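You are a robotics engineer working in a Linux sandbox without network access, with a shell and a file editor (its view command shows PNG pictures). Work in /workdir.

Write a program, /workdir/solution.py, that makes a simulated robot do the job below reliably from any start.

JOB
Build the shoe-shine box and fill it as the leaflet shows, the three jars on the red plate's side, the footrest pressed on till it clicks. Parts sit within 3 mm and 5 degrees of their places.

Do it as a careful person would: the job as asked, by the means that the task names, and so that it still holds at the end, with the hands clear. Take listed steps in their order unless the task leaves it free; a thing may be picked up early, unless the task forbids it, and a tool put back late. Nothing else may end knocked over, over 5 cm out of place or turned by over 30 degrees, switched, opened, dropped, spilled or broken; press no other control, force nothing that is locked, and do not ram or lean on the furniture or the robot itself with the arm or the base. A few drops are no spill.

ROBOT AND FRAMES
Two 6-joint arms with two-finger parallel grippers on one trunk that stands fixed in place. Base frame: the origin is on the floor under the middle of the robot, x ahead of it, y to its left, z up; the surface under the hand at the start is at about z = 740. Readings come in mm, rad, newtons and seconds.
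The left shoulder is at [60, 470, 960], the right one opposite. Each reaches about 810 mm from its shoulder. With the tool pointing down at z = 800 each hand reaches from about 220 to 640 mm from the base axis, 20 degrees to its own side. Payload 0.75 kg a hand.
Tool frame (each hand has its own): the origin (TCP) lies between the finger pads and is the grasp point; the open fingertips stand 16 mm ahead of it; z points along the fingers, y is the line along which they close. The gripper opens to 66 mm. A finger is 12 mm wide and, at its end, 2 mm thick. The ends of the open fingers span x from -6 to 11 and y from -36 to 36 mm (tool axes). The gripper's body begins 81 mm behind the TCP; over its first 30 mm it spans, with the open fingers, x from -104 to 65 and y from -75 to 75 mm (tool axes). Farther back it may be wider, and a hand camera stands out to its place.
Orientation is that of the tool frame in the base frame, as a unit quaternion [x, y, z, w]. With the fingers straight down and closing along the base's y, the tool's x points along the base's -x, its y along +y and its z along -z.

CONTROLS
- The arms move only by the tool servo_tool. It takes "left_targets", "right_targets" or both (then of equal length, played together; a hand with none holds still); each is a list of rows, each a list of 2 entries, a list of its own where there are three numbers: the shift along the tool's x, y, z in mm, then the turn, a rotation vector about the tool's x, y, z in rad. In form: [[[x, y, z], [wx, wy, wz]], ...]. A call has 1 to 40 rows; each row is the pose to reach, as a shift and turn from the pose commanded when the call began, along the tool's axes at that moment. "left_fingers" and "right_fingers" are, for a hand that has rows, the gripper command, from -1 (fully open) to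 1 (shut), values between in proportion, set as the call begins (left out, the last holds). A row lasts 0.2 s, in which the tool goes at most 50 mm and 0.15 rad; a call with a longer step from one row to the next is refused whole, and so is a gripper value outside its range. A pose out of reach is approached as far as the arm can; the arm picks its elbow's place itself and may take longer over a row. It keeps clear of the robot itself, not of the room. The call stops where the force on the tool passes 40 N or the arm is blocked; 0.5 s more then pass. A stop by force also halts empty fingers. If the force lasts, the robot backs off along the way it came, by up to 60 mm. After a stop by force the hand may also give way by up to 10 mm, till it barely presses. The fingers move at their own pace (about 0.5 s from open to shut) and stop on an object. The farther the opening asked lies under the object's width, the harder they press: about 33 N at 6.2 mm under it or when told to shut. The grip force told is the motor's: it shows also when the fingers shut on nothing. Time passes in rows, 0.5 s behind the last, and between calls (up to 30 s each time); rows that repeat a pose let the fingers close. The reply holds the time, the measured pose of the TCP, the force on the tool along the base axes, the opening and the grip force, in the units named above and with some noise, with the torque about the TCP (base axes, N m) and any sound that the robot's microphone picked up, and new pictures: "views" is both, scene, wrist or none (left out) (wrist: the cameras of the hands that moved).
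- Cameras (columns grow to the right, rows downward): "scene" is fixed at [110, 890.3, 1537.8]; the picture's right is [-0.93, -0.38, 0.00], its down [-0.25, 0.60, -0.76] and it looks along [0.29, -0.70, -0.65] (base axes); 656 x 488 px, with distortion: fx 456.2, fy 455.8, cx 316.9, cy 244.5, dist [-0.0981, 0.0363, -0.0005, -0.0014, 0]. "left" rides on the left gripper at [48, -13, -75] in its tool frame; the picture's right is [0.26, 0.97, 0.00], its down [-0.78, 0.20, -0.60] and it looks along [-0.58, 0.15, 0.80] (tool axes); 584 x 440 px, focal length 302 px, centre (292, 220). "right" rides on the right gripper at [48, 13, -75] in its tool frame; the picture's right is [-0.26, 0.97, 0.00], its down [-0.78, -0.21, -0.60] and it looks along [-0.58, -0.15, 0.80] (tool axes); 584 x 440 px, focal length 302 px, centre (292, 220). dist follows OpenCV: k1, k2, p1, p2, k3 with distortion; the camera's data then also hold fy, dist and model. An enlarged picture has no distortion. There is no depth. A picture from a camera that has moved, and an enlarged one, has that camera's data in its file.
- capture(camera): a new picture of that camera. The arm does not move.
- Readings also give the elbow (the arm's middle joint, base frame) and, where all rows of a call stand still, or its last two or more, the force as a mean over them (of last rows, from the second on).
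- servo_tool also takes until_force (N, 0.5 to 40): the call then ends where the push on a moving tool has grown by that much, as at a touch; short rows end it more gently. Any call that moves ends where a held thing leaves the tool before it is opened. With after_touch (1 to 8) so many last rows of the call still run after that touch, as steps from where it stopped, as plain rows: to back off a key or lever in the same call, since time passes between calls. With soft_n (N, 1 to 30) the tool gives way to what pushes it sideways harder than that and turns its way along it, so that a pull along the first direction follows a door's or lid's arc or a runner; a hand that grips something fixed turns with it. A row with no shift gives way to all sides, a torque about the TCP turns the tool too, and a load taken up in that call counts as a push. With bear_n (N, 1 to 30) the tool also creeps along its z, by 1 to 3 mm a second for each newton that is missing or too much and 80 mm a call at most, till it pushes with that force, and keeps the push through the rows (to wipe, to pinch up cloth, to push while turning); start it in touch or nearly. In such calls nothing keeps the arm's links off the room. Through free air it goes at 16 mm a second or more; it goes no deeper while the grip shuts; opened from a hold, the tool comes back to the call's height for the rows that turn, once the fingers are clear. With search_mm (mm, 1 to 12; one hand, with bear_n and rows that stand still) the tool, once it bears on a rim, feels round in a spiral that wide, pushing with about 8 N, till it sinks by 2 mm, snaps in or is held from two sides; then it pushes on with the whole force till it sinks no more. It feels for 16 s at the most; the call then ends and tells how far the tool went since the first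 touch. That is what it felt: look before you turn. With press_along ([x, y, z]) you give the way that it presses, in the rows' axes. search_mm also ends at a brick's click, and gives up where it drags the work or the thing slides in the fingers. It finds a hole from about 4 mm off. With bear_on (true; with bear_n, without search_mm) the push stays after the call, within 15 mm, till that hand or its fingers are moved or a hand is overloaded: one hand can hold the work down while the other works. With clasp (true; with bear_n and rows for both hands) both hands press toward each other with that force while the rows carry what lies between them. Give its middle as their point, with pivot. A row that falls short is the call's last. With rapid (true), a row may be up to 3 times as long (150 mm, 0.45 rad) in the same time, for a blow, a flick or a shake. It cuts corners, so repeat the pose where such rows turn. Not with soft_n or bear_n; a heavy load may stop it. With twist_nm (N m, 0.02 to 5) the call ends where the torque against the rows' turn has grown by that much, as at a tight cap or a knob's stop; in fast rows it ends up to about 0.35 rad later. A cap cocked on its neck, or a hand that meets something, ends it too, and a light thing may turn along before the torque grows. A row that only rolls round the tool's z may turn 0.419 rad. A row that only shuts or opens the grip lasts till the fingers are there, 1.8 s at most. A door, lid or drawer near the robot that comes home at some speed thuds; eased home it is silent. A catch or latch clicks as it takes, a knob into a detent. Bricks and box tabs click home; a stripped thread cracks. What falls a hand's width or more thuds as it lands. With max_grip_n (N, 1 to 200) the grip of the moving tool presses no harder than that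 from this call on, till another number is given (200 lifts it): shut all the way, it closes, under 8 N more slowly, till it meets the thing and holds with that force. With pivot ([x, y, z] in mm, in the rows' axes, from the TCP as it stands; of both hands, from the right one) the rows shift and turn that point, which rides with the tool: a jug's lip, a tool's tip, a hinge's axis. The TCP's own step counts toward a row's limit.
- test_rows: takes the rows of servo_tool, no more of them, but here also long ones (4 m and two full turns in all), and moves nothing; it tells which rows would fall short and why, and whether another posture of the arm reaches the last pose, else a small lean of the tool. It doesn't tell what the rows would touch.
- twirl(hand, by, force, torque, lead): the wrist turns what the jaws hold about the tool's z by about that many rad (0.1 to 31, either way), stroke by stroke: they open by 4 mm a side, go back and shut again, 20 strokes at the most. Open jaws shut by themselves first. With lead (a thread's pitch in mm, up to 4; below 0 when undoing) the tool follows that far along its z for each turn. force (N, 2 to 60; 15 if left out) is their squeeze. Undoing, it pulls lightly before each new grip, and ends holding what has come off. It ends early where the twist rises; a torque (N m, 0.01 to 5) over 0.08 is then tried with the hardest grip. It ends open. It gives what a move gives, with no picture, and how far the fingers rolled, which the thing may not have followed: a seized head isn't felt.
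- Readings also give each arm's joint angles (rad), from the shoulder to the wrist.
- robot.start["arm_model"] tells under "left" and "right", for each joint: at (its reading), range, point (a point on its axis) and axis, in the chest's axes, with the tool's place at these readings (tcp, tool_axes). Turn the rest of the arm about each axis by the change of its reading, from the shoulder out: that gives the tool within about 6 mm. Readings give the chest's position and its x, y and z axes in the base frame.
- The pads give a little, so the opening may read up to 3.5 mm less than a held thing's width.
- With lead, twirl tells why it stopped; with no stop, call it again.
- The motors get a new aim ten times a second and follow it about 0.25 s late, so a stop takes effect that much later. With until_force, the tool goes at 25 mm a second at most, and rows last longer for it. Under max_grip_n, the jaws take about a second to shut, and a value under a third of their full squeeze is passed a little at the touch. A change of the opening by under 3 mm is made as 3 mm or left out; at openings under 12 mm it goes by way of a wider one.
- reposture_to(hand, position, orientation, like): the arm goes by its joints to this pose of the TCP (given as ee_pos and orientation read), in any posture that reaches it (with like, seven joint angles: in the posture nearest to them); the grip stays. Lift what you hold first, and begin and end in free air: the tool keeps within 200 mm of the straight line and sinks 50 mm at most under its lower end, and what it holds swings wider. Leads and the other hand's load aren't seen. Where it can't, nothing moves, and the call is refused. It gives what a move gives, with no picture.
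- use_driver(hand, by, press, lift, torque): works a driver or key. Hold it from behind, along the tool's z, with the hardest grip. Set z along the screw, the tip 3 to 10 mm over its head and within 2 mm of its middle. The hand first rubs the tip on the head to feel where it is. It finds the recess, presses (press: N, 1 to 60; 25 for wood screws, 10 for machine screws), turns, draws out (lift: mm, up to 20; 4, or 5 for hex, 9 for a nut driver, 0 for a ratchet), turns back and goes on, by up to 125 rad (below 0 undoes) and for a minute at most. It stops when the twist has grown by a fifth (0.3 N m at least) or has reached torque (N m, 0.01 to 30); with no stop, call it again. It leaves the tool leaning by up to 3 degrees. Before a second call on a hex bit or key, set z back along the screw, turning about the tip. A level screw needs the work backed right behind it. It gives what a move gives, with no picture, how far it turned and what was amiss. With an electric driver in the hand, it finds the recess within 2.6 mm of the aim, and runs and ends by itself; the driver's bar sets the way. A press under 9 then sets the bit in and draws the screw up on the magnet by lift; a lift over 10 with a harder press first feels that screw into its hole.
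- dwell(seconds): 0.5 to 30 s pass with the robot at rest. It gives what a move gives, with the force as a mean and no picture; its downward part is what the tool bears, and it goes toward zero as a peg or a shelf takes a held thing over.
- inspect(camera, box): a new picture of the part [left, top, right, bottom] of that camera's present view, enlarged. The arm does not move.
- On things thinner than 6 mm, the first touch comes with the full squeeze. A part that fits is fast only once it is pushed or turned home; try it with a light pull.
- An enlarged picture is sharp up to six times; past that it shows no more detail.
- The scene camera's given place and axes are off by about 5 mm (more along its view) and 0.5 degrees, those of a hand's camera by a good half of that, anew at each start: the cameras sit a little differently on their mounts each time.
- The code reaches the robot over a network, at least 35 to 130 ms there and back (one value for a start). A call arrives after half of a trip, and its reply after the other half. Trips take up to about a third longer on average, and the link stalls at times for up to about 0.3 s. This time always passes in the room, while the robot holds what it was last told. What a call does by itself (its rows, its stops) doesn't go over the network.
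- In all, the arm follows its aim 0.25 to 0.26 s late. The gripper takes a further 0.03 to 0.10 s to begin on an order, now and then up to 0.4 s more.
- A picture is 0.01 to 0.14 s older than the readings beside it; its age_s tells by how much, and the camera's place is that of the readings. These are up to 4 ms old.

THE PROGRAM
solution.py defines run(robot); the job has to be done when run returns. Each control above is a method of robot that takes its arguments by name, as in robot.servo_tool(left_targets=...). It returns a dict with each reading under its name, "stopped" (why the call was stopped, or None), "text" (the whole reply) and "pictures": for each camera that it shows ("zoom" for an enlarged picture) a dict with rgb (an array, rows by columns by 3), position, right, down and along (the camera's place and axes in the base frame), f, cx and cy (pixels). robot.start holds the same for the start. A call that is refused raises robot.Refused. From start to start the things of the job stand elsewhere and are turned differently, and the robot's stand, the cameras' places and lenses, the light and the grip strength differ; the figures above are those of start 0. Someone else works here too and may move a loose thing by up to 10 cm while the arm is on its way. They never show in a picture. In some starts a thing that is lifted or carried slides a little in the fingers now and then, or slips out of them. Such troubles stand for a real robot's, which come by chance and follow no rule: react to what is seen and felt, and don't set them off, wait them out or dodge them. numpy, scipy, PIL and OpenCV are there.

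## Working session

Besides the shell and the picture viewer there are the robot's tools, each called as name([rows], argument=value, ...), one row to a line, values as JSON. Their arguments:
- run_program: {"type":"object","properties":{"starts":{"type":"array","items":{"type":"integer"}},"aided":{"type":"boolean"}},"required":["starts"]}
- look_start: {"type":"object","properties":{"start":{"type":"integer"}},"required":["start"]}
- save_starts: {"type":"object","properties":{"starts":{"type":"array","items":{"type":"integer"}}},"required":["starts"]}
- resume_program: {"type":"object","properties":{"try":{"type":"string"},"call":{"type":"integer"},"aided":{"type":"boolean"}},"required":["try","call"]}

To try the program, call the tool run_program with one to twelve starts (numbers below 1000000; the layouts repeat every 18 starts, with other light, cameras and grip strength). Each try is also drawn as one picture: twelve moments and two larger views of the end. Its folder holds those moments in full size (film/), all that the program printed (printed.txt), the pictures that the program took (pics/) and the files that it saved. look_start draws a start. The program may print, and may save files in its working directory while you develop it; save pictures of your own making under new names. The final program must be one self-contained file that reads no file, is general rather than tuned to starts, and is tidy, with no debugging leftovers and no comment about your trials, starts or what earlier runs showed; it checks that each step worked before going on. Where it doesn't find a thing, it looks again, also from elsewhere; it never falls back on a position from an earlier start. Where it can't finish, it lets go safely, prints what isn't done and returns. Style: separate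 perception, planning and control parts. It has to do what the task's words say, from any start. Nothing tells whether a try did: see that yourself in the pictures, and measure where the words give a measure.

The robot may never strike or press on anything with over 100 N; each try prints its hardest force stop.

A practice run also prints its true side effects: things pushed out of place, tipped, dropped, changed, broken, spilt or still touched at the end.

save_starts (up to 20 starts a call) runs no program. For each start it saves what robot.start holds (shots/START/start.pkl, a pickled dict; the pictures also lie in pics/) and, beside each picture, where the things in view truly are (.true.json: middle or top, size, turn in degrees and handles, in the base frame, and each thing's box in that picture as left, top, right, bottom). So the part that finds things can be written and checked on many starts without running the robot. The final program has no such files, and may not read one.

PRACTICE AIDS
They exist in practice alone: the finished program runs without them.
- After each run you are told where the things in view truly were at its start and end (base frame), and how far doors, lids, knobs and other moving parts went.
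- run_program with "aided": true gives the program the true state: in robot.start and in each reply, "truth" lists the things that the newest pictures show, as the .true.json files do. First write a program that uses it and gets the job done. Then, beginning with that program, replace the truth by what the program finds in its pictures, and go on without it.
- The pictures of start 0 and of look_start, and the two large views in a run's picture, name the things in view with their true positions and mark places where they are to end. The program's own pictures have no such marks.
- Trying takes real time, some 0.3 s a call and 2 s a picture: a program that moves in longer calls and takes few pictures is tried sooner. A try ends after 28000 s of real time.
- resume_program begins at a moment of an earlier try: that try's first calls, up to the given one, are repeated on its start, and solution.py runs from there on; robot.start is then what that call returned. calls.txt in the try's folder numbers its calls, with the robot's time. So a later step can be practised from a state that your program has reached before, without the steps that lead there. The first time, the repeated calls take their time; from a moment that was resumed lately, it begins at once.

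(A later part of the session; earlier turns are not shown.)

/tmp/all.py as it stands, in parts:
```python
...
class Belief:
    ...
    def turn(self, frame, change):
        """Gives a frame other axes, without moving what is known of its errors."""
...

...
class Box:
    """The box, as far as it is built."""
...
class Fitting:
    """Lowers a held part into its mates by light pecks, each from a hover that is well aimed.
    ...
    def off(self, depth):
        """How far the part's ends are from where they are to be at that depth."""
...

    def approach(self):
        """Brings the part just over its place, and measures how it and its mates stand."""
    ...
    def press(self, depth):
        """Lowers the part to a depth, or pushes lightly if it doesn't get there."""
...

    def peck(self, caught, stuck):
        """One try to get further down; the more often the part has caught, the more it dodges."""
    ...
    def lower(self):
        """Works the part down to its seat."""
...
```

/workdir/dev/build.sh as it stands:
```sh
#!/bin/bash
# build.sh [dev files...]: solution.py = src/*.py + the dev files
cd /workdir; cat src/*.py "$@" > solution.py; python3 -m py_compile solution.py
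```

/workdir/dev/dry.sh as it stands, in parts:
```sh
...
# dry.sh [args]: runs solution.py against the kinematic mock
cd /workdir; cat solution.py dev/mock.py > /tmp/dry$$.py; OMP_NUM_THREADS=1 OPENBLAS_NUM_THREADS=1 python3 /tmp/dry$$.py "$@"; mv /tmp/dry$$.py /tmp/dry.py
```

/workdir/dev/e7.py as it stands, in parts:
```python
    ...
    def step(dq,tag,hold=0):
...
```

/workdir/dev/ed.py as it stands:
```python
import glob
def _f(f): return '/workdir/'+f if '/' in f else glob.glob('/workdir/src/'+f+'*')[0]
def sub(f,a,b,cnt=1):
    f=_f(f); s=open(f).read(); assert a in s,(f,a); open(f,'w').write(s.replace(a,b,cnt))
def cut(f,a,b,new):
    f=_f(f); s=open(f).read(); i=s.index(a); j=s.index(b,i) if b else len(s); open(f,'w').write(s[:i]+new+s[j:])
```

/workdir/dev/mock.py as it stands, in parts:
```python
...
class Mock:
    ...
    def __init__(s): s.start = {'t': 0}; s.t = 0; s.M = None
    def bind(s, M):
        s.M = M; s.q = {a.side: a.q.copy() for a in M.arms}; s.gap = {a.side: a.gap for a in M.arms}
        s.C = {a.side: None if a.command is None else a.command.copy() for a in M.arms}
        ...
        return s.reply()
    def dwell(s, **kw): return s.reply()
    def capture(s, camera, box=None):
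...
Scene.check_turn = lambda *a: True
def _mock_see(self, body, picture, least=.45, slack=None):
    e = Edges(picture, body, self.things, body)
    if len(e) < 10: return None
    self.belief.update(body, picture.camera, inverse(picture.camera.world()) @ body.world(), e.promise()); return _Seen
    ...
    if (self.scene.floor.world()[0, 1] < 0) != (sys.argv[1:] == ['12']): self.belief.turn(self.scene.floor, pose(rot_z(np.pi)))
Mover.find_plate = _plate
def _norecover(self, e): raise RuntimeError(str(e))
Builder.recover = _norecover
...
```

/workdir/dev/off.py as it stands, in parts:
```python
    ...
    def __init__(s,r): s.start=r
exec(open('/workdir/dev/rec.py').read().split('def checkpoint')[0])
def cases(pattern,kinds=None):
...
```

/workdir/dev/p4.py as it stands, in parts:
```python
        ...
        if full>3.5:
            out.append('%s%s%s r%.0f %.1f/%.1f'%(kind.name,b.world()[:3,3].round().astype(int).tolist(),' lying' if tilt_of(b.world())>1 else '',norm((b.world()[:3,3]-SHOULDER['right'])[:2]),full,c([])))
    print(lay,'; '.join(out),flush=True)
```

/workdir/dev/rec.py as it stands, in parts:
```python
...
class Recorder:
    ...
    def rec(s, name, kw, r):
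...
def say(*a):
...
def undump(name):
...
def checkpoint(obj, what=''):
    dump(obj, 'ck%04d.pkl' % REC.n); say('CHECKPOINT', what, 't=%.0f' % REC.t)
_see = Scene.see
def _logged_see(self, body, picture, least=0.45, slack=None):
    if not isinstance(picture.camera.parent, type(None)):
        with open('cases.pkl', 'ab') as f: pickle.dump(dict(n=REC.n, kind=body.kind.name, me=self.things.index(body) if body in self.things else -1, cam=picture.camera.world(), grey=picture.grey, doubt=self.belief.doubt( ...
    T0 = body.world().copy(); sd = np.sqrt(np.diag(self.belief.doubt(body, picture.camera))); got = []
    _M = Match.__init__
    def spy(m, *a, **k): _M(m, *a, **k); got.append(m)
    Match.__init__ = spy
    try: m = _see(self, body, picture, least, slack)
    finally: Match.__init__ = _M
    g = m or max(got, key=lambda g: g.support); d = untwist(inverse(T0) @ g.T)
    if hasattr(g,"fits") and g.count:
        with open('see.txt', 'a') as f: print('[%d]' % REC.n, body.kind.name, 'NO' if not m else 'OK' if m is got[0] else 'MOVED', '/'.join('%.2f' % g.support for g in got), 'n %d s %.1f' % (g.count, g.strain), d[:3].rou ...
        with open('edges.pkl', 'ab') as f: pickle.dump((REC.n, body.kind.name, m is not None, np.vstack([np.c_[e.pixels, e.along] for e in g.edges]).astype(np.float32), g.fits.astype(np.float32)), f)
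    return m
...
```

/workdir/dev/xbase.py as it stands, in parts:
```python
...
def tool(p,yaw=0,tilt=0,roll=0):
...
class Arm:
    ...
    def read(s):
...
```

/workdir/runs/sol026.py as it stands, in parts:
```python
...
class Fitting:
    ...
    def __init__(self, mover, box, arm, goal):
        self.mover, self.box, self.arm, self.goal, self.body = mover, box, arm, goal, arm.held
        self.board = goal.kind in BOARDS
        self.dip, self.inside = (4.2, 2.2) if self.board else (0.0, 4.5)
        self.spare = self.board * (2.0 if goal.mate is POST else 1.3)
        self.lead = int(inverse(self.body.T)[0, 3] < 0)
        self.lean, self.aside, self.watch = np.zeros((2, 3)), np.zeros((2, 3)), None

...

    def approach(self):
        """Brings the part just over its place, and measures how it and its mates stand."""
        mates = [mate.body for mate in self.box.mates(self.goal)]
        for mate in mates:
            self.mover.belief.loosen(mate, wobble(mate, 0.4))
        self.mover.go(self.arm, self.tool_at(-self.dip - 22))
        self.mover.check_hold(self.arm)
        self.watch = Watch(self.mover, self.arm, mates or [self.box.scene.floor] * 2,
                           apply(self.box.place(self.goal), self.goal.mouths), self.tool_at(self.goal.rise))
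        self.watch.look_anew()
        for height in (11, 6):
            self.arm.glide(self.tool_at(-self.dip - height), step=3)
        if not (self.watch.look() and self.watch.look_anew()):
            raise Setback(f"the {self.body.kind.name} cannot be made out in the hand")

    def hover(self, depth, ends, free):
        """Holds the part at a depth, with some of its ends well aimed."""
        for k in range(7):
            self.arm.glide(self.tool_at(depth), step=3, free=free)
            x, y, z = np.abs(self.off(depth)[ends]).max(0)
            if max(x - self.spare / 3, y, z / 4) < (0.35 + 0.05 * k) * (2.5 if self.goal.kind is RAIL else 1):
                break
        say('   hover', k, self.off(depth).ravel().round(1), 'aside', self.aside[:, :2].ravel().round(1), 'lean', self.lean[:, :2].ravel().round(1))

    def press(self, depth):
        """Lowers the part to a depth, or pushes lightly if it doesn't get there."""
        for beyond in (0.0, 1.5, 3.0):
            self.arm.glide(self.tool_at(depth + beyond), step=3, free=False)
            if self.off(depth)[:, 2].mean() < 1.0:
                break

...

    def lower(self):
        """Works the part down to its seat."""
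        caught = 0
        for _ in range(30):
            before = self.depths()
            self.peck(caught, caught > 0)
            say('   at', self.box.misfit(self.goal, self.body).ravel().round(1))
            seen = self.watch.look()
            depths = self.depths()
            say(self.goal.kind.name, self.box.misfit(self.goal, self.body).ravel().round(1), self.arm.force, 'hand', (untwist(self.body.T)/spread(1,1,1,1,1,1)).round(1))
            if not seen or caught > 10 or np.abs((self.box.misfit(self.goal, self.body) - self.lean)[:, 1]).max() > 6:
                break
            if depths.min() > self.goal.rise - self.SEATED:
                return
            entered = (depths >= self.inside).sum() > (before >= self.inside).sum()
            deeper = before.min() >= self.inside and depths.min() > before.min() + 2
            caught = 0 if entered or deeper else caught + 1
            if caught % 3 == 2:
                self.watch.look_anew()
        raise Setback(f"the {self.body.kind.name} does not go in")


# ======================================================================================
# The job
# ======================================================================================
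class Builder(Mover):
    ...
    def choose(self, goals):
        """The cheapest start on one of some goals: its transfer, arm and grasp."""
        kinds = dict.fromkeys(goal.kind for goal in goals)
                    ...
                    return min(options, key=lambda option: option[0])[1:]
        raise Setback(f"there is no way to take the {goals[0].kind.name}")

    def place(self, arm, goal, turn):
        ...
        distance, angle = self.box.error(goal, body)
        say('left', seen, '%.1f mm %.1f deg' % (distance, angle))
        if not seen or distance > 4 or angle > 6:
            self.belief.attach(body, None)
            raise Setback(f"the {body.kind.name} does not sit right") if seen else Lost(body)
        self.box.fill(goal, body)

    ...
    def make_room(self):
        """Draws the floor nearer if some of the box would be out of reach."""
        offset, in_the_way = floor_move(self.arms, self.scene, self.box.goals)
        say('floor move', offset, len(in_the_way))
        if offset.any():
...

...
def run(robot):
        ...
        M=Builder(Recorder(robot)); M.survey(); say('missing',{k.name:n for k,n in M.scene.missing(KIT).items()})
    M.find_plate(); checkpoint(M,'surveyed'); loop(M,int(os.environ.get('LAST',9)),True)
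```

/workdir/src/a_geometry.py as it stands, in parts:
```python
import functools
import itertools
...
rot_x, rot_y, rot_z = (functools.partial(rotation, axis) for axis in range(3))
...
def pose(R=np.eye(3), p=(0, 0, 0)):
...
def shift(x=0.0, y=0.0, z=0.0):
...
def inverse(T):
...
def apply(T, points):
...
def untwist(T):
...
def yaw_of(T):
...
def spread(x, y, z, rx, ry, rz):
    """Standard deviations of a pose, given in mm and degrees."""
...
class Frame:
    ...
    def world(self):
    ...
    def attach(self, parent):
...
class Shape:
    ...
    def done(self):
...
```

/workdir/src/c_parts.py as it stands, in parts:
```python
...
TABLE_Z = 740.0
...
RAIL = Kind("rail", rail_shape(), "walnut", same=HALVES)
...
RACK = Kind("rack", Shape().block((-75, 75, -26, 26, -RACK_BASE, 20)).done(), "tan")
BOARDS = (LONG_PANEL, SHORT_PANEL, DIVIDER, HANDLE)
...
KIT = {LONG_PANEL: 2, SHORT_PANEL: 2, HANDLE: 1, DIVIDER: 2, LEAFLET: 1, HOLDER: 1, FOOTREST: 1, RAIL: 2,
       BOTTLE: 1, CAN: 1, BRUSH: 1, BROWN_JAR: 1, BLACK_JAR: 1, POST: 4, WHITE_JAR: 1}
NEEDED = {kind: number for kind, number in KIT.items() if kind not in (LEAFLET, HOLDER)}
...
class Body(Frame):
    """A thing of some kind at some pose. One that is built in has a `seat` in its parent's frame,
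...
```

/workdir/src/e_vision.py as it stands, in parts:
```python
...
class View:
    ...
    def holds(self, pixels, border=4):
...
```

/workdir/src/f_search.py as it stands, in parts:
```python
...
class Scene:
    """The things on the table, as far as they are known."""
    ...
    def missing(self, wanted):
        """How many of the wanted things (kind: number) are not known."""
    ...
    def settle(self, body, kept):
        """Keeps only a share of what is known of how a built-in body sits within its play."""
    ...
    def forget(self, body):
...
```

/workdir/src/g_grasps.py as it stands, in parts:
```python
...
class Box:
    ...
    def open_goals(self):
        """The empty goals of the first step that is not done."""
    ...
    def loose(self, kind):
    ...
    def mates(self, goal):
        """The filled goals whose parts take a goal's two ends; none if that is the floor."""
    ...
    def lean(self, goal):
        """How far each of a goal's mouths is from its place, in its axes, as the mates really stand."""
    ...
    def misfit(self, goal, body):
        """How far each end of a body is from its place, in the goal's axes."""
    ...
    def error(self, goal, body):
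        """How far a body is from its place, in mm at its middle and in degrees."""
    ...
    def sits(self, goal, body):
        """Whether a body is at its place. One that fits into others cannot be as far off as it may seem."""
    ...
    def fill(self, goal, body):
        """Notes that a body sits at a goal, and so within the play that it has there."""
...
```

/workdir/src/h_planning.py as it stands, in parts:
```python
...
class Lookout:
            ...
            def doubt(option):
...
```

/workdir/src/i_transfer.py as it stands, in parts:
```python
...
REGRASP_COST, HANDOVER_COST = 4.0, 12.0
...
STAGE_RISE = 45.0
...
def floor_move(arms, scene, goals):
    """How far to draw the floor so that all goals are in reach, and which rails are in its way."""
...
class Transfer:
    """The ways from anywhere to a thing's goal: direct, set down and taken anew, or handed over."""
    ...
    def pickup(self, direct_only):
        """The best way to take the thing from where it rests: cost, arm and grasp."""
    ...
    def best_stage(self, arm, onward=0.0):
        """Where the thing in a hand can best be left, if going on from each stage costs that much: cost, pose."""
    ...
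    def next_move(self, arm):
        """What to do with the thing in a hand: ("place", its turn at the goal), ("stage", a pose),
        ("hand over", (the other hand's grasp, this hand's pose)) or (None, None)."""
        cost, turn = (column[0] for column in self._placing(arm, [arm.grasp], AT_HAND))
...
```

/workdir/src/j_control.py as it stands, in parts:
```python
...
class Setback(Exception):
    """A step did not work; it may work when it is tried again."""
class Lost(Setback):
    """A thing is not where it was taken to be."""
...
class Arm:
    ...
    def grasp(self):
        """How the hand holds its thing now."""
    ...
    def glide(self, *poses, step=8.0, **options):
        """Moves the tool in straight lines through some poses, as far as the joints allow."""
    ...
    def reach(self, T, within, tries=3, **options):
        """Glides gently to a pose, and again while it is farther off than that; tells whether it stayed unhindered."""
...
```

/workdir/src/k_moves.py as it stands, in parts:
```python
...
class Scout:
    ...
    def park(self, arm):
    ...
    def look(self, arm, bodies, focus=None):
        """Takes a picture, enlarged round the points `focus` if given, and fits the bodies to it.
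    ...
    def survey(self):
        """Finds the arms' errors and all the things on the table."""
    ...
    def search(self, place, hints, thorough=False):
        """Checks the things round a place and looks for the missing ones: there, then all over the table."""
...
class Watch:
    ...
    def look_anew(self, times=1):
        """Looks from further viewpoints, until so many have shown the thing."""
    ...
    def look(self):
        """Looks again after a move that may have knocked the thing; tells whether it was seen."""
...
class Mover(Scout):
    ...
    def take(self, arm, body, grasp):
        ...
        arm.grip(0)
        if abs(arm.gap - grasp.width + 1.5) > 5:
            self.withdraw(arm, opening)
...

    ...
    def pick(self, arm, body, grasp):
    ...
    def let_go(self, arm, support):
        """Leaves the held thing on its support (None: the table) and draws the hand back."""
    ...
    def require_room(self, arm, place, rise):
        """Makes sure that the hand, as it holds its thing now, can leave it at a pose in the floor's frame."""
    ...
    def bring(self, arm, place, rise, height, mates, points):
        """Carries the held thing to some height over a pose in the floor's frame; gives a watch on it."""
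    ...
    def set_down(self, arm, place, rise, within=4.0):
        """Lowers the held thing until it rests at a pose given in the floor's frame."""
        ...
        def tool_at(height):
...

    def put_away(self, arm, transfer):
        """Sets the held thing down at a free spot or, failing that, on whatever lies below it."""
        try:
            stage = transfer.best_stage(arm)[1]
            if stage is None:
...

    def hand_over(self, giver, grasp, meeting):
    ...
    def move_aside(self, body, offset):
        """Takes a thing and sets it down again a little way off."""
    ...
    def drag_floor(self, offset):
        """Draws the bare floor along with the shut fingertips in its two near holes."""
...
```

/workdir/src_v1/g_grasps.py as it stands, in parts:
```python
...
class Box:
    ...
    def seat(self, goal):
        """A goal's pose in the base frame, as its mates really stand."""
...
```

```bash
cd /workdir; python3 - <<'E'
exec(open('/workdir/dev/ed.py').read())
cut('l_','    def approach(self):','    def press(self','''    def approach(self):
        """Brings the part just over its place, and measures how it and its mates stand."""
        goal, scene = self.goal, self.box.scene
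        for mate in self.mates:
            scene.settle(mate, 0.9)
        self.watch = self.mover.bring(self.arm, goal.T, goal.rise, goal.rise + 24, self.mates or [scene.floor] * 2,
                                      apply(goal.T, goal.mouths))
        for height in (11, 6):
            self.arm.glide(self.tool_at(-self.dip - height), step=3)
        if not (self.watch.look() and self.watch.look_anew()):
            raise Setback(f"the {self.body.kind.name} cannot be made out in the hand")

    def hover(self, depth, ends, free):
        """Holds the part at a depth, with some of its ends well aimed."""
        for k in range(7 if free else 4):
            unhindered = self.arm.glide(self.tool_at(depth), step=3, free=free)
            x, y, z = np.abs(self.off(depth)[ends]).max(0)
            miss = max(x - self.spare / 3, y, z / 4) / (2.5 if self.goal.kind is RAIL else 1)
            if miss < 0.35 + (0.05 if free else 0.1) * k or not unhindered:
                break
        say('   hover', k, self.off(depth).ravel().round(1), 'aside', self.aside[:, :2].ravel().round(1), 'lean', self.lean[:, :2].ravel().round(1))
        if miss > 5:
            raise Setback(f"the {self.body.kind.name} cannot be brought over its place")

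''')
sub('l_','''        self.board = goal.kind in BOARDS
''','''        self.board, self.mates = goal.kind in BOARDS, [mate.body for mate in box.mates(goal)]
''')
cut('l_','    def lower(self):','','''    def lower(self):
        """Works the part down to its seat."""
        caught = 0
        for _ in range(24):
            before = self.depths()
            self.peck(caught, caught > 0)
            say('   at', self.box.misfit(self.goal, self.body).ravel().round(1))
            seen = self.watch.look()
            depths, astray = self.depths(), np.abs((self.box.misfit(self.goal, self.body) - self.lean)[:, 1]).max()
            say(self.goal.kind.name, self.box.misfit(self.goal, self.body).ravel().round(1), self.arm.force, 'hand', (untwist(self.body.T)/spread(1,1,1,1,1,1)).round(1))
            if not seen or caught > 5 or astray > 6:
                break
            if depths.min() > self.goal.rise - self.SEATED:
                return
            entered = (depths >= self.inside).sum() > (before >= self.inside).sum()
            deeper = before.min() >= self.inside and depths.min() > before.min() + 2
            caught = 0 if entered or deeper else caught + 1
            if caught % 3 == 2:
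                self.mover.require_room(self.arm, self.goal.T, 0)
                self.watch.look_anew()
        for mate in self.mates:
            self.box.scene.settle(mate, 0.0)
        raise Setback(f"the {self.body.kind.name} does not go in")
''')
E
cat > src/m_job.py <<'E'


# ======================================================================================
# The job
# ======================================================================================

class Builder(Mover):
    """Builds and fills the box, step by step."""

    def __init__(self, robot):
        super().__init__(robot)
        self.box, self.transfer, self.patience = Box(self.scene), None, 30

    def choose(self, goals):
        """The cheapest start on one of some goals: its arm, grasp and transfer."""
        for kind in dict.fromkeys(goal.kind for goal in goals):
            transfers = [Transfer(self.planner, body, goal) for goal in goals if goal.kind is kind
                         for body in self.box.loose(kind)]
            options = [(*transfer.pickup(True), transfer) for transfer in transfers]
            for goal in goals:
                if min((option[0] for option in options), default=0) > REGRASP_COST:
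                    options += [(*transfer.pickup(False), transfer) for transfer in transfers if transfer.goal is goal]
                if any(option[0] < np.inf for option in options):
                    return min(options, key=lambda option: option[0])[1:]
        raise Setback(f"there is no way to take the {goals[0].kind.name}")

    def place(self, arm, goal, turn):
        """Puts the held thing in at its goal, lets go and checks that it sits there."""
        body, back = arm.held, pose(rot_z(-yaw_of(turn)))
        self.belief.turn(body, back)
        if goal.kind.round:
            watch = self.set_down(arm, goal.T @ turn @ back, goal.rise, within=1.5)
        else:
            fitting = Fitting(self, self.box, arm, goal)
            fitting.approach()
            fitting.lower()
            watch = fitting.watch
        self.let_go(arm, self.scene.floor)
        seen = watch.look() and (self.box.sits(goal, body) or watch.look_anew())
        say('left', seen, '%.1f mm %.1f deg' % self.box.error(goal, body))
        if not (seen and self.box.sits(goal, body)):
            self.belief.attach(body, None)
            raise Setback(f"the {body.kind.name} does not sit right") if seen else Lost(body)
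        self.box.fill(goal, body)

    def advance(self):
        """Makes one move toward filling the next goal."""
        arm = next((arm for arm in self.arms if arm.held is not None), None)
        if arm is None:
            arm, grasp, self.transfer = self.choose(self.box.open_goals())
            say('pick', self.transfer.body.kind.name, arm.side, untwist(grasp.T))
            self.pick(arm, self.transfer.body, grasp)
            return
        body, goal = arm.held, self.transfer.goal
        transfer = Transfer(self.planner, body, goal)
        move, detail = transfer.next_move(arm) if goal in self.box.open_goals() else (None, None)
        say(move)
        if move == "place":
            self.place(arm, goal, detail)
        elif move == "stage":
            self.set_down(arm, inverse(self.scene.floor.world()) @ detail, STAGE_RISE)
            self.let_go(arm, None)
        elif move == "hand over":
            self.hand_over(arm, *detail)
        else:
            self.put_away(arm)
            raise Lost(body)

    def make_room(self):
        """Draws the floor nearer if some of the box would be out of reach."""
        offset, in_the_way = floor_move(self.arms, self.scene, self.box.goals)
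        say('floor move', offset, len(in_the_way))
        for body in in_the_way:
            self.move_aside(body, offset)
        if offset.any():
            self.drag_floor(offset)

    def take_stock(self, place, thorough=False):
        self.search(place, self.box.open_places, thorough)
        self.box.take_stock()

    def recover(self, setback, count):
        """Gets clear after the `count`th setback in a row, and looks again where there is doubt."""
        lost, floor = getattr(setback, "body", None), self.scene.floor
        place, afresh = (lost or floor).world()[:3, 3], count % 3 == 0
        if lost is not floor and lost in self.scene.things:
            self.scene.forget(lost)
        for arm in self.arms:
            if arm.held is lost:
                arm.held = None
            if arm.shut and arm.tool.T[2, 3] < TABLE_Z + 230:
                arm.glide(shift(z=55) @ arm.tool.T, free=False)
        for arm in self.arms:
            if arm.held is not None and (afresh or self.transfer is None) and lost is not floor:
                self.put_away(arm)
        if lost is not None or afresh or self.scene.missing(NEEDED):
            self.take_stock(place, thorough=count > 2 and count % 2 == 0)

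    def persist(self, action, done=None):
        """Repeats an action, getting over its setbacks, until it went through and `done()` holds."""
        setback, count = None, 0
        for _ in range(24):
            try:
                self.planner.whim = min(count, 3)
                if setback is not None:
                    self.recover(setback, count)
                setback = None
                if done is None or not done():
                    action()
                if done is None or done():
                    return
            except Setback as trouble:
                say('SETBACK', trouble)
                setback, count, self.patience = trouble, count + 1, self.patience - 1
                if count > 9 or self.patience < 0:
                    raise
        raise Setback("the work does not get on")

    def prepare(self):
        """Finds all the things and the red plate, and brings the floor into reach."""
        self.survey()
        say('missing', {k.name: n for k, n in self.scene.missing(KIT).items()})
        if self.scene.missing(NEEDED):
            self.take_stock(self.scene.floor.world()[:3, 3], thorough=True)
        self.persist(self.find_plate)
        checkpoint(self, 'surveyed')
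        self.persist(self.make_room)

    def build(self):
        """Fills the goals in their order, and again those that a last look finds wanting."""
        for _ in range(4):
            while goals := self.box.open_goals():
                self.persist(self.advance, lambda: any(goal.body for goal in goals))
                progress(self)
            self.take_stock(self.scene.floor.world()[:3, 3])
            say('final', [(g.kind.name[:5], '%.1f/%.1f' % self.box.error(g, g.body)) for g in self.box.goals if g.body])
            if not self.box.open_goals():
                return

    def finish(self):
        """Leaves what the hands still hold, draws them clear and tells what is not done."""
        for arm in self.arms:
            with contextlib.suppress(Setback):
                if arm.held is not None:
                    self.put_away(arm)
            arm.held = None
            self.park(arm)
        undone = [goal.kind.name for goal in self.box.goals if goal.body is None]
        print("Not done: " + ", ".join(undone) + "." if undone else "The box is built and filled.")


def run(robot):
    builder = Builder(robot)
    try:
        builder.prepare()
        builder.build()
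    except (Setback, robot.Refused) as setback:
        print(f"Stopped: {setback}.")
    builder.finish()
E
python3 - <<'E'
exec(open('/workdir/dev/ed.py').read())
sub('a_','import functools','import contextlib\nimport functools')
sub('k_','def put_away(self, arm, transfer):','def put_away(self, arm):')
sub('k_','transfer.best_stage(arm)[1]','Transfer(self.planner, arm.held, None).best_stage(arm)[1]')
sub('dev/rec.py','def _logged_see(self, body, picture, least=0.45, slack=None):','def _logged_see(self, body, picture, slack=None, starts=(), least=0.0):')
sub('dev/rec.py','_see(self, body, picture, least, slack)','_see(self, body, picture, slack, starts, least)')
sub('dev/rec.py',"'/'.join('%.2f' % g.support for g in got)","'/'.join('%.2f' % x.support for x in got[:2] + [g][:len(got) > 2])")
sub('dev/rec.py','_see = Scene.see','''LAST = int(os.environ.get('LAST', 99))
class Enough(BaseException): pass
def progress(M):
    g = M.transfer.goal if M.transfer else None
    checkpoint(M, (g.kind.name + str((untwist(inverse(g.T) @ g.body.T) / spread(1, 1, 1, 1, 1, 1)).round(1)) if g and g.body else '?') + ' cpu %.0f' % time.process_time())
    if sum(g.body is not None for g in M.box.goals) >= LAST: raise Enough
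_see = Scene.see''')
sub('dev/mock.py','def _mock_see(self, body, picture, least=.45, slack=None):','def _mock_see(self, body, picture, slack=None, starts=(), least=0.):')
sub('dev/mock.py','Mover.find_plate = _plate','Scout.find_plate = _plate\nBuilder.take_stock = lambda *a, **k: None')
sub('dev/mock.py','def _norecover(self, e):','def _norecover(self, e, n):')
sub('dev/mock.py',"    def dwell(s","    def dwell(s")
E
cat > dev/x5.py <<'E'

def resume(robot,ck):
    Recorder(robot,int(ck[-8:-4])); M=undump('/workdir/runs/'+ck)
    for a in M.arms: a.__dict__.setdefault('shut',a.held is not None)
    M.__dict__.setdefault('patience',30); M.planner.__dict__.setdefault('whim',0.)
    if not hasattr(M.scene,'rack'): M.scene.rack=[Body(RACK,b.T) for b in M.scene.things if b.kind in BOARDS and b.parent is None]
    old=M.box; M.box=Box(M.scene); M.transfer=None if not any(a.held for a in M.arms) else M.transfer
    for g,o in zip(M.box.goals,old.goals):
        g.body=o.body
        if g.body: g.body.seat,g.body.play=g.T,g.play
        if M.transfer and M.transfer.goal is o: M.transfer.goal=g
    return M
def guarded(M,*steps):
    try:
        try:
            for s in steps: s()
        except Setback as e: print('Stopped:',e); checkpoint(M,'FAIL '+repr(e))
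        M.finish()
    except Enough: print('enough')
    except Exception as e:
        checkpoint(M,'CRASH '+repr(e)); print(''.join(traceback.format_exc().splitlines(True)[-9:]))
E
cat > dev/x6.py <<'E'

def run(robot):
    if isinstance(robot,globals().get('Mock',int)):
        M=resume(robot,'scenes/%s_ck0000.pkl'%sys.argv[1]); guarded(M,M.find_plate,lambda:M.persist(M.make_room),M.build)
    else:
        M=Builder(Recorder(robot)); guarded(M,M.prepare,M.build)
E
cat > dev/x8.py <<'E'

def run(robot):
    global LAST
    ck,LAST=open('/workdir/dev/ck.txt').read().split()[:2]; LAST=int(LAST)
    M=resume(robot,ck); guarded(M,M.build)
E
cat dev/dry.sh dev/sum.py; dev/build.sh dev/rec.py dev/x5.py dev/x6.py; ls runs/scenes; ls /tmp/survey_* 2>/dev/null; grep -l . runs/0{13,14,15,16,17,18,19,20,21,22,23,24,25,26}*/log.jsonl | xargs -n1 dirname | xargs -n1 basename | tr '\n' ' '
```

```text
#!/bin/bash
# dry.sh [args]: runs solution.py against the kinematic mock
cd /workdir; cat solution.py dev/mock.py > /tmp/dry$$.py; OMP_NUM_THREADS=1 OPENBLAS_NUM_THREADS=1 python3 /tmp/dry$$.py "$@"; mv /tmp/dry$$.py /tmp/dry.py
# one line per say.txt
import sys,re
for f in sys.argv[1:]:
    out=[]; seen={}; cpu=''
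    for l in open(f):
        w=l.split()
        if len(w)<2: continue
        if w[1]=='pick': out.append(' '+''.join(x[0] for x in w[2:w.index('left' if 'left' in w else 'right')])+':'+('L' if 'left' in w else 'R'))
        elif w[1] in('stage','hand'): out.append('+'+w[1][0].upper())
        elif w[1] in('floor','missing') and w[-1] not in('{}',) and '[0. 0.]' not in l: out.append(' '+' '.join(w[2:]))
        elif w[1] in('SETBACK','!','NOTE') or 'FAIL' in l:
            t=' '.join(x for x in w[1:] if x not in('SETBACK','servo_tool','None','the','CHECKPOINT'))[:70]; seen[t]=seen.get(t,0)+1
            if seen[t]<3: out.append(' <'+w[0][1:-1]+' '+t+'>')
        elif 'cpu' in w: cpu=w[w.index('cpu')+1]+'s '+w[0]; out.append('.')
    print(f.split('/')[-2],''.join(out),cpu)
0_ck0000.pkl
10_ck0000.pkl
11_ck0000.pkl
12_ck0000.pkl
13_ck0000.pkl
14_ck0000.pkl
15_ck0000.pkl
16_ck0000.pkl
17_ck0000.pkl
1_ck0000.pkl
2_ck0000.pkl
3_ck0000.pkl
4_ck0000.pkl
5_ck0000.pkl
6_ck0000.pkl
7_ck0000.pkl
8_ck0000.pkl
9_ck0000.pkl
/tmp/survey_100.pkl
/tmp/survey_101.pkl
/tmp/survey_102.pkl
/tmp/survey_103.pkl
/tmp/survey_104.pkl
/tmp/survey_105.pkl
/tmp/survey_106.pkl
/tmp/survey_107.pkl
/tmp/survey_108.pkl
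/tmp/survey_109.pkl
/tmp/survey_110.pkl
/tmp/survey_111.pkl
/tmp/survey_114.pkl
/tmp/survey_117.pkl
/tmp/survey_22.pkl
/tmp/survey_23.pkl
/tmp/survey_25.pkl
/tmp/survey_26.pkl
013_start100 013_start101 013_start102 013_start103 013_start104 013_start105 013_start106 013_start107 013_start108 013_start109 013_start110 013_start111 014_start100 015_start114 015_start117 016_start114 017_start114 018_start114 019_start114 020_start22 020_start23 020_start25 020_start26 021_start23 022_start23 023_start23 024_start23 025_start23 026_start20 026_start21 026_start23 026_start25 026_start26 026_start27 
```

```bash
cd /workdir; cp -r runs/scenes /tmp/scenes_bak; export OMP_NUM_THREADS=1 OPENBLAS_NUM_THREADS=1; (python3 dev/t6.py 26:20 26:21 26:23 > /tmp/o1 2>&1 & python3 dev/t6.py 26:25 26:26 26:27 > /tmp/o2 2>&1; wait); tail -n 12 /tmp/o1 /tmp/o2 | cut -c1-330
```

```text
==> /tmp/o1 <==
26:20 {} [] [['left', 'True', '0', '0.84'], ['right', 'False', '0', '0.68']] 36s 213MB
26:21 {} [] [['left', 'True', '0', '0.82'], ['right', 'False', '0', '0.70']] 36s 298MB
26:23 {} [] [['left', 'True', '0', '0.83'], ['right', 'False', '0', '0.67']] 36s 301MB

==> /tmp/o2 <==
26:25 {} [] [['left', 'True', '0', '0.22'], ['left', 'True', '1', '0.09'], ['left', 'True', '2', '0.78'], ['right', 'False', '0', '0.80']] 39s 232MB
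26:26 {} [] [['left', 'True', '0', '0.82'], ['right', 'False', '0', '0.72']] 36s 303MB
26:27 {} [] [['left', 'True', '0', '0.77'], ['right', 'False', '0', '0.72']] 36s 306MB
```

```bash
cd /workdir; echo "026_start26/ck0684.pkl 20" > dev/ck.txt; dev/build.sh dev/rec.py dev/x5.py dev/x8.py; sed 's/^    def bind/    def bind/' dev/mock.py >/dev/null; time dev/dry.sh r 2>&1 | grep -v "hover\|  at \[" | cut -c1-150 | tail -50
```

```text
    self.persist(self.advance, lambda: any(goal.body for goal in goals))
    ~~~~~~~~~~~~^^^^^^^^^^^^^^^^^^^^^^^^^^^^^^^^^^^^^^^^^^^^^^^^^^^^^^^^
  File "/tmp/dry8696.py", line 2863, in persist
    self.recover(setback, count)
    ~~~~~~~~~~~~^^^^^^^^^^^^^^^^
  File "/tmp/dry8696.py", line 3068, in _norecover
    def _norecover(self, e, n): raise RuntimeError(str(e))
                                ^^^^^^^^^^^^^^^^^^^^^^^^^^
RuntimeError: the footrest is not where it was

[684] pick brown jar right [-2.41 -0.65 68.04 -0.36  2.73  0.07]
[695] place
[707] set down [ 0.09 -0.07  0.04] low 0.0 tilt 0.0
[711] left True 0.1 mm 0.0 deg
[711] CHECKPOINT brown jar[ 0.1  0.1  0.  -0.   0.   0. ] cpu 7 t=44
[711] pick black jar right [-0.   -4.36 67.54 -2.15 -2.15 -0.14]
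[723] place
[736] set down [ 0.12 -0.04 -0.24] low -0.2 tilt 7.0
[740] left True 0.3 mm 0.0 deg
[740] CHECKPOINT black jar[-0.   0.1 -0.2 -0.  -0.   0. ] cpu 14 t=92
[740] pick white jar right [ 0.39  0.67 68.25  2.59  1.5  -0.34]
[752] place
[763] set down [ 0.03 -0.02  0.04] low 0.0 tilt 0.0
[767] left True 0.1 mm 0.0 deg
[767] CHECKPOINT white jar[ 0.  0.  0. -0. -0.  0.] cpu 21 t=135
[767] pick brush right [-3.77  2.18 79.54  3.   -0.8   0.2 ]
[779] place
[791] set down [ 0.04 -0.04 -0.47] low -0.5 tilt 7.0
[795] left True 0.4 mm 0.0 deg
[795] CHECKPOINT brush[-0.   0.1 -0.3 -0.  -0.  -0. ] cpu 26 t=179
[795] pick bottle right [  1.77  -1.77 109.04  -2.72   1.13   0.54]
[807] place
[819] set down [ 0.03  0.02 -0.01] low -0.0 tilt 0.0
[823] left True 0.1 mm 0.0 deg
[823] CHECKPOINT bottle[-0.  0. -0. -0. -0.  0.] cpu 31 t=222
[823] pick can right [ 0.    0.   85.   -0.75  2.79  0.1 ]
[834] place
[846] set down [ 0.08 -0.15 -0.01] low -0.0 tilt 0.0
[850] left True 0.2 mm 0.0 deg
[850] CHECKPOINT can[ 0.1  0.1 -0.  -0.  -0.  -0. ] cpu 37 t=262
[850] pick footrest right [ 0.48 -0.   24.15 -3.11 -0.    0.41]
[862] SETBACK the footrest is not where it was
[862] CHECKPOINT CRASH RuntimeError('the footrest is not where it was') t=283

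real	0m37.334s
user	0m36.899s
sys	0m0.267s
```

```bash
cd /workdir; python3 - <<'E'
exec(open('/workdir/dev/ed.py').read())
sub('k_','if abs(arm.gap - grasp.width + 1.5) > 5:','if not max(2, 0.75 * grasp.width - 3) < arm.gap < grasp.width + 3.5:')
E
dev/build.sh dev/rec.py dev/x5.py dev/x8.py;  dev/dry.sh r 2>&1 | cut -c1-150 | tail -12
```

```text
[850] left True 0.2 mm 0.0 deg
[850] CHECKPOINT can[ 0.1  0.1 -0.  -0.  -0.  -0. ] cpu 39 t=262
[850] pick footrest right [ 0.48 -0.   24.15 -3.11 -0.    0.41]
[862] place
[872]    hover 0 [0. 0. 0. 0. 0. 0.] aside [0. 0. 0. 0.] lean [0.1 0.2 0.1 0.2]
[873]    at [0.1 0.3 3.5 0.1 0.3 3.5]
[874] footrest [0.1 0.3 3.5 0.1 0.3 3.5] [0. 0. 0.] hand [   5.7   -0.    23.4 -178.5   -0.    23.5]
[877]    at [ 0.1  0.3  0.   0.1  0.3 -0. ]
[878] footrest [ 0.1  0.3  0.   0.1  0.3 -0. ] [0. 0. 0.] hand [   5.7   -0.    23.4 -178.5   -0.    23.5]
[882] left True 0.3 mm 0.0 deg
[882] CHECKPOINT footrest[ 0.   0.2 -0.   0.   0.  -0. ] cpu 40 t=305
```

resume_program(try="026_start26", call=684)

```text
start 26: the program ran to its end; ended at 1574 s after 270 calls; force stops 0; side effects: none; picture: runs/028_start26/film.png
truly, at the start (base frame, mm): box floor middle [437.0, -53.0, 750.0], turned -92.0 degrees; long green panel middle [422.0, 339.0, 769.0], turned 11.0 degrees; short green panel middle [437.0, 261.0, 769.0], turned 11.0 degrees; slotted divider middle [452.0, 182.0, 769.0], turned 11.0 degrees; brown rail middle [284.0, 151.0, 746.0], turned 5.0 degrees; long green panel middle [429.0, 300.0, 769.0], turned 11.0 degrees; short green panel middle [445.0, 222.0, 769.0], turned 11.0 degrees; slotted divider middle [460.0, 143.0, 769.0], turned 11.0 degrees; brown rail middle [289.0, -109.0, 746.0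], turned 2.0 degrees; handle board middle [414.0, 379.0, 813.0], turned 11.0 degrees; corner post middle [495.0, -257.0, 775.0], turned 96.0 degrees; corner post middle [683.0, -215.0, 775.0], turned -99.0 degrees; corner post middle [396.0, -363.0, 780.0], turned -87.0 degrees; corner post middle [461.0, -407.0, 775.0], turned 110.0 degrees; black cream jar middle [391.0, -500.0, 771.0], turned 102.0 degrees; brown cream jar middle [692.0, -349.0, 771.0], turned -56.0 degrees
truly, at the end (base frame, mm): box floor middle [438.0, -53.0, 750.0], turned -92.0 degrees; long green panel middle [516.0, -56.0, 783.0], turned 87.0 degrees; short green panel middle [443.0, 73.0, 783.0], turned 177.0 degrees; slotted divider middle [436.0, -93.0, 783.0], turned 177.0 degrees; brown rail middle [443.0, 72.0, 812.0], turned -93.0 degrees; long green panel middle [360.0, -49.0, 783.0], turned -92.0 degrees; short green panel middle [433.0, -178.0, 783.0], turned -2.0 degrees; slotted divider middle [440.0, -13.0, 783.0], turned -3.0 degrees; brown rail middle [432.0, -178.0, 812.0], turned -92.0 degrees; handle board middle [438.0, -53.0, 827.0], turned 88.0 degrees; corner post middle [365.0, 76.0, 783.0], turned -92.0 degrees; corner post middle [521.0, 69.0, 783.0], turned 178.0 degrees; corner post middle [355.0, -174.0, 783.0], turned -2.0 degrees; black cream jar middle [402.0, 29.0, 791.0], turned 159.0 degrees; brown cream jar middle [400.0, -50.0, 791.0], turned -87.0 degrees; white cream jar middle [396.0, -131.0, 791.0], turned -18.0 degrees
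enough
```

```bash
cd /workdir; grep -v "hover\|  at \[" runs/028_start26/say.txt | cut -c1-170; grep -A40 "pick footrest" runs/028_start26/say.txt | grep "hover\| at " | cut -c1-150
```

```text
[684] pick brown jar right [-2.41 -0.65 68.04 -0.36  2.73  0.07]
[695] place
[708] set down [ 0.41 -0.51  0.73] low 0.6 tilt 0.5
[712] left True 0.8 mm 0.8 deg
[712] CHECKPOINT brown jar[ 0.   0.4  0.2 -0.5 -0.3 -0. ] cpu 10 t=1138
[712] pick black jar right [-0.   -4.36 67.54 -2.15 -2.15 -0.14]
[718] SETBACK the black jar is not where it was
[726] searched {} [('black jar', array([ 312.85, -486.03,  740.72,    0.03,   -0.01,    3.14]))]
[726] pick black jar right [-0.   -5.95 66.86 -2.08 -2.08 -0.27]
[736] place
[748] set down [-0.37  1.65 -0.86] low -0.9 tilt 7.2
[755] set down [ 1.36  2.01 -0.54] low -0.7 tilt 7.6
[762] set down [-0.37  0.3  -0.86] low -0.9 tilt 7.1
[766] left True 1.3 mm 1.5 deg
[766] CHECKPOINT black jar[-1.5  0.4  0.4  0.8  0.6  0. ] cpu 28 t=1239
[766] pick white jar right [ 0.39  0.67 68.25  2.59  1.5  -0.34]
[778] place
[791] set down [ 0.61 -0.35  0.27] low 0.1 tilt 0.5
[795] left True 0.6 mm 0.1 deg
[795] CHECKPOINT white jar[-0.   0.6  0.1  0.1  0.1 -0. ] cpu 37 t=1297
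[795] pick brush right [-3.77  2.18 79.54  3.   -0.8   0.2 ]
[807] place
[819] set down [ 0.06  1.65 -0.8 ] low -0.9 tilt 7.6
[824] set down [ 0.96  0.54 -0.82] low -0.9 tilt 7.3
[828] left True 2.3 mm 0.7 deg
[828] CHECKPOINT brush[-0.6  1.7  0.6 -0.1 -0.5  0. ] cpu 45 t=1354
[828] pick bottle right [  0.     2.5  109.04   2.01   2.01  -0.4 ]
[840] place
[855] set down [ 0.68 -0.49 -1.04] low -1.1 tilt 0.2
[861] left True 2.8 mm 1.5 deg
[861] SETBACK the bottle does not sit right
[861] pick bottle left [ -0.    -0.77 109.25  -2.08   2.08   0.27]
[873] place
[888] set down [ 0.1  -0.47 -0.75] low -1.0 tilt 0.8
[892] left True 0.8 mm 0.7 deg
[892] CHECKPOINT bottle[ 0.3 -0.7 -0.2 -0.5  0.4 -0. ] cpu 61 t=1471
[892] pick can right [ 0.    0.   85.   -0.75  2.79  0.1 ]
[903] place
[917] set down [0.07 0.22 0.59] low 0.4 tilt 0.6
[921] left True 0.9 mm 0.5 deg
[921] CHECKPOINT can[ 0.6  0.3 -0.1  0.   0.2  0. ] cpu 69 t=1527
[921] pick footrest right [ 0.48 -0.   24.15 -3.11 -0.    0.41]
[933] place
[946] footrest [0.6 0.1 2.6 0.6 0.3 2.6] [-1.7 -2.5  1.8] hand [  6.4   0.2  22.8 178.5  -0.1 -22.6]
[949]   ! servo_tool None {'heard': 'snap'}
[950] footrest [0.1 0.1 1.4 0.1 0.1 1.2] [ 3.5  1.1 13.2] hand [  6.3   0.2  22.8 178.6  -0.  -22.6]
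[954] left True 1.3 mm 0.9 deg
[954] CHECKPOINT footrest[-0.2  0.1  1.1 -0.5 -0.1 -0.2] cpu 73 t=1574
[944]    hover 1 [-0.  -0.1  0.2 -0.  -0.1  0.2] aside [0. 0. 0. 0.] lean [-0.   0.8 -0.   0.8]
[945]    at [0.6 0.2 2.4 0.6 0.3 2.7]
[949]    at [0.2 0.2 1.3 0.2 0.1 1.1]
```

View /workdir/runs/028_start26/film.png

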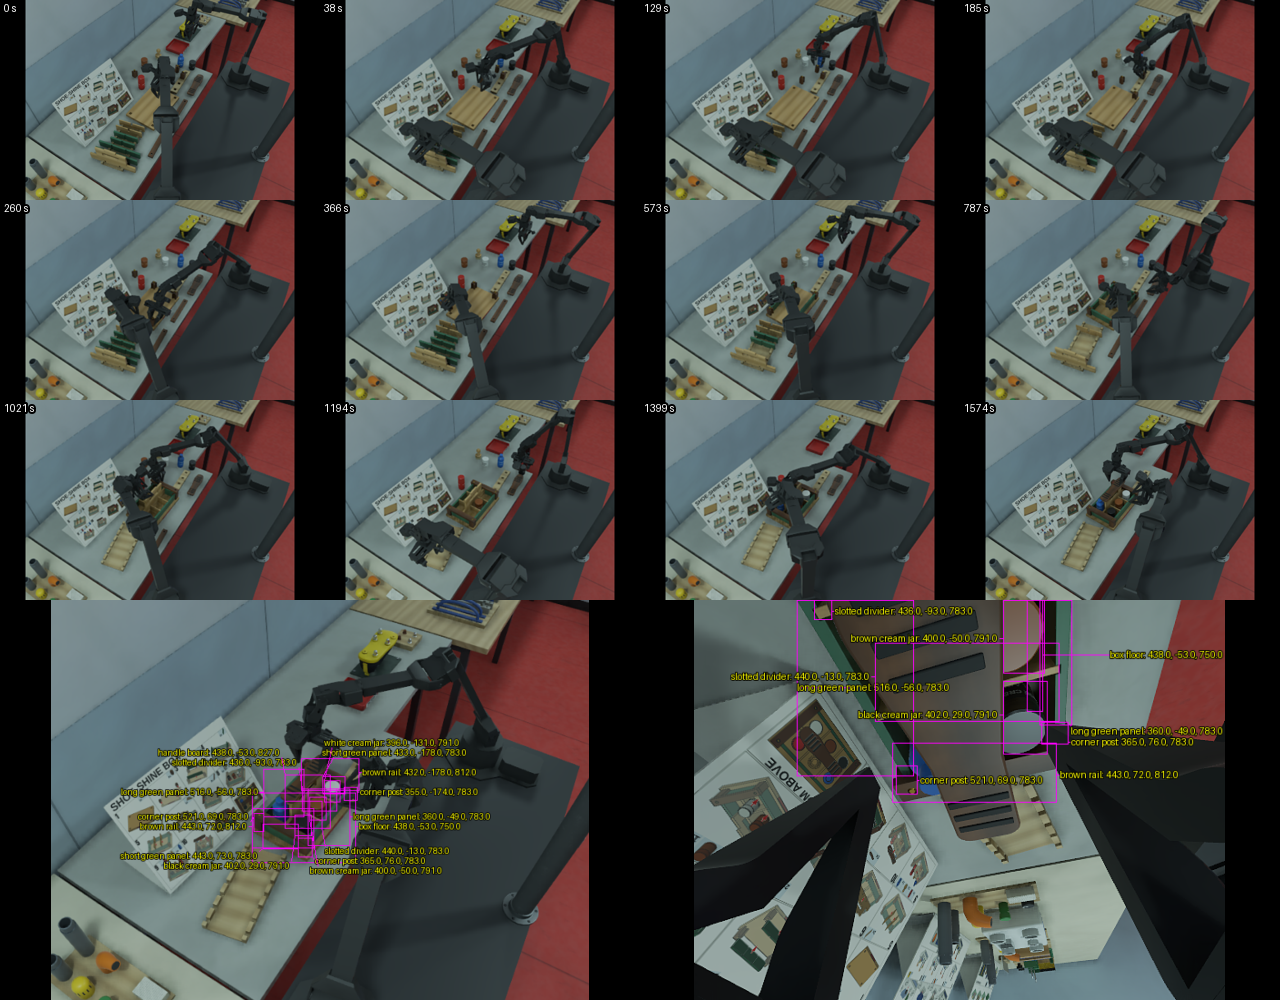

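```bash
cd /workdir; python3 dev/calls.py 28 26 930 933; python3 dev/calls.py 28 26 944 954; cat runs/02[0-8]*/say.txt | grep -o "'heard': '[^']*'" | sort | uniq -c; awk '{c=substr($1,2)+0} c>=932' runs/028_start26/see.txt | cut -c1-140; python3 dev/show.py 1 3 28:26:936 946 950 954 932 861 >/dev/null
```

```text
930 capture right
931 servo r 3 1.0 [ 295.4 -346.6  765.6] [ 0.29  0.26  2.48  0.65  0.44 -1.88] gap 53.0 F [-6. -2.  1.]  
932 servo r 8  [ 294.3 -347.4  804.6] [ 0.29  0.11  2.47  0.49  0.58 -1.7 ] gap 53.0 F [-3.  0. -7.]  
933 capture right
944 servo r 3  [440.  -55.6 921.1] [ 0.77  0.67  1.05  0.18  1.26 -0.72] gap 53.0 F [ 4.  4. -3.]  
945 servo r 6  [439.4 -56.  910.8] [ 0.77  0.67  1.07  0.17  1.24 -0.73] gap 53.0 F [-2. -2.  2.]  
946 inspect left
947 servo r 4  [439.5 -55.7 910.4] [ 0.77  0.67  1.07  0.18  1.24 -0.73] gap 53.0 F [ 2.  1. 10.]  
948 servo r 5  [439.8 -55.6 910.3] [ 0.77  0.67  1.08  0.18  1.23 -0.73] gap 53.0 F [ 3.  2. 13.]  
949 servo r 4  [439.3 -55.8 909.5] [ 0.77  0.67  1.08  0.18  1.23 -0.73] gap 53.0 F [ 4.  1. 13.] snap 
950 inspect left
951 servo r 2  [439.3 -55.7 909.5] [ 0.77  0.67  1.08  0.18  1.23 -0.73] gap 53.0 F [2. 2. 0.]  
952 servo r 3 -1 [439.3 -55.8 909.5] [ 0.77  0.67  1.08  0.18  1.23 -0.73] gap 66.0 F [ 3.  3. -0.]  
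953 servo r 8  [438.1 -67.1 951.2] [ 0.76  0.61  1.04  0.17  1.33 -0.73] gap 66.0 F [-1. -1. -4.]  
954 inspect left
      1 'heard': 'snap'
      3 'heard': 'thud'
[933] box floor OK 0.53/0.53 n 264 s 0.6 [-0.  0. -0.] [0. 0. 0.] sd [0.3 0.6 0.4] [0.1 0.  0.1]
[933] footrest OK 0.63 n 274 s 1.4 [-0.1  1.8  0.3] [-0.4 -0.1  0.1] sd [0.9 1.6 0.7] [1.6 1.5 2.4]
[935] box floor OK 0.55/0.56 n 102 s 1.5 [-0.1  0.9  0.3] [ 0.1  0.  -0.1] sd [0.6 0.6 0.5] [0.1 0.1 0.1]
[935] footrest OK 0.62/0.63/0.62 n 274 s 1.9 [-0.   0.  -0.1] [ 0.2 -0.   0. ] sd [0.1 0.1 0.1] [0.1 0.1 0. ]
[937] box floor OK 0.71 n 431 s 1.2 [ 0.3  0.3 -0.1] [ 0. -0. -0.] sd [0.8 0.7 0.6] [0.1 0.1 0.1]
[937] handle board OK 0.81 n 193 s 0.9 [-0.  -0.2  0.1] [-0.2  0.   0. ] sd [0.4 0.3 0.3] [0.5 0.1 0.2]
[937] footrest OK 0.59/0.62 n 266 s 2.5 [-0.3 -0.1 -0.2] [0.2 0.  0. ] sd [0.2 0.2 0.3] [0.1 0.1 0.1]
[940] box floor OK 0.73 n 345 s 3.3 [ 0.2 -0.1 -0. ] [-0. -0. -0.] sd [0.1 0.1 0.1] [0. 0. 0.]
[940] handle board OK 0.73 n 142 s 1.2 [ 0.1 -0.1 -0. ] [-0.1 -0.  -0. ] sd [0.1 0.2 0.1] [0.1 0.1 0.1]
[940] footrest OK 0.61/0.62 n 275 s 2.4 [ 0.3 -0.2 -0.2] [ 0.2  0.2 -0.1] sd [0.6 0.2 0.4] [0.2 2.5 0.1]
[942] box floor OK 0.68 n 350 s 1.3 [0.6 0.1 0.3] [ 0.  -0.1 -0. ] sd [0.5 0.4 0.5] [0.1 0.1 0.1]
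[942] handle board OK 0.67 n 158 s 0.6 [-0.1 -0.  -0. ] [-0.  0.  0.] sd [0.1 0.2 0.2] [0.1 0.1 0.1]
[942] footrest OK 0.57/0.63 n 287 s 2.9 [-0.1  0.   0.1] [0.2 0.  0. ] sd [0.1 0.2 0.1] [0.1 0.1 0.1]
[946] box floor OK 0.65/0.66 n 289 s 3.5 [-0.3 -0.2 -0.3] [-0.  0.  0.] sd [0.1 0.1 0.1] [0. 0. 0.]
[946] handle board OK 0.62 n 108 s 1.8 [-0.1  0.  -0.1] [-0.  0.  0.] sd [0.1 0.2 0.1] [0.1 0.  0.1]
[946] footrest OK 0.59/0.62 n 296 s 0.6 [-0.  -0.1  0. ] [0.  0.3 0. ] sd [0.6 0.2 0.4] [0.1 2.5 0.2]
[950] box floor OK 0.63 n 287 s 2.9 [-0.1  0.2  0.1] [ 0. -0.  0.] sd [0.1 0.1 0.1] [0. 0. 0.]
[950] handle board OK 0.56/0.63 n 109 s 2.4 [-0.1  0.1  0.1] [0. 0. 0.] sd [0.1 0.2 0.1] [0.1 0.  0.1]
[950] footrest OK 0.60/0.65 n 297 s 0.6 [-0.1 -0.   0.1] [ 0. -0. -0.] sd [0.6 0.2 0.3] [0.2 2.5 0.2]
[954] box floor OK 0.65 n 610 s 1.5 [-0.  -0.1 -0.1] [-0.  0.  0.] sd [0.1 0.1 0.1] [0. 0. 0.]
[954] handle board OK 0.59/0.60 n 109 s 0.8 [-0.  0.  0.] [0. 0. 0.] sd [0.1 0.1 0.1] [0.1 0.  0.1]
[954] footrest OK 0.64 n 315 s 0.7 [-0.3 -0.1 -0. ] [-0.9 -0.3 -0.2] sd [1.  1.  0.7] [1.7 1.1 1.1]
```

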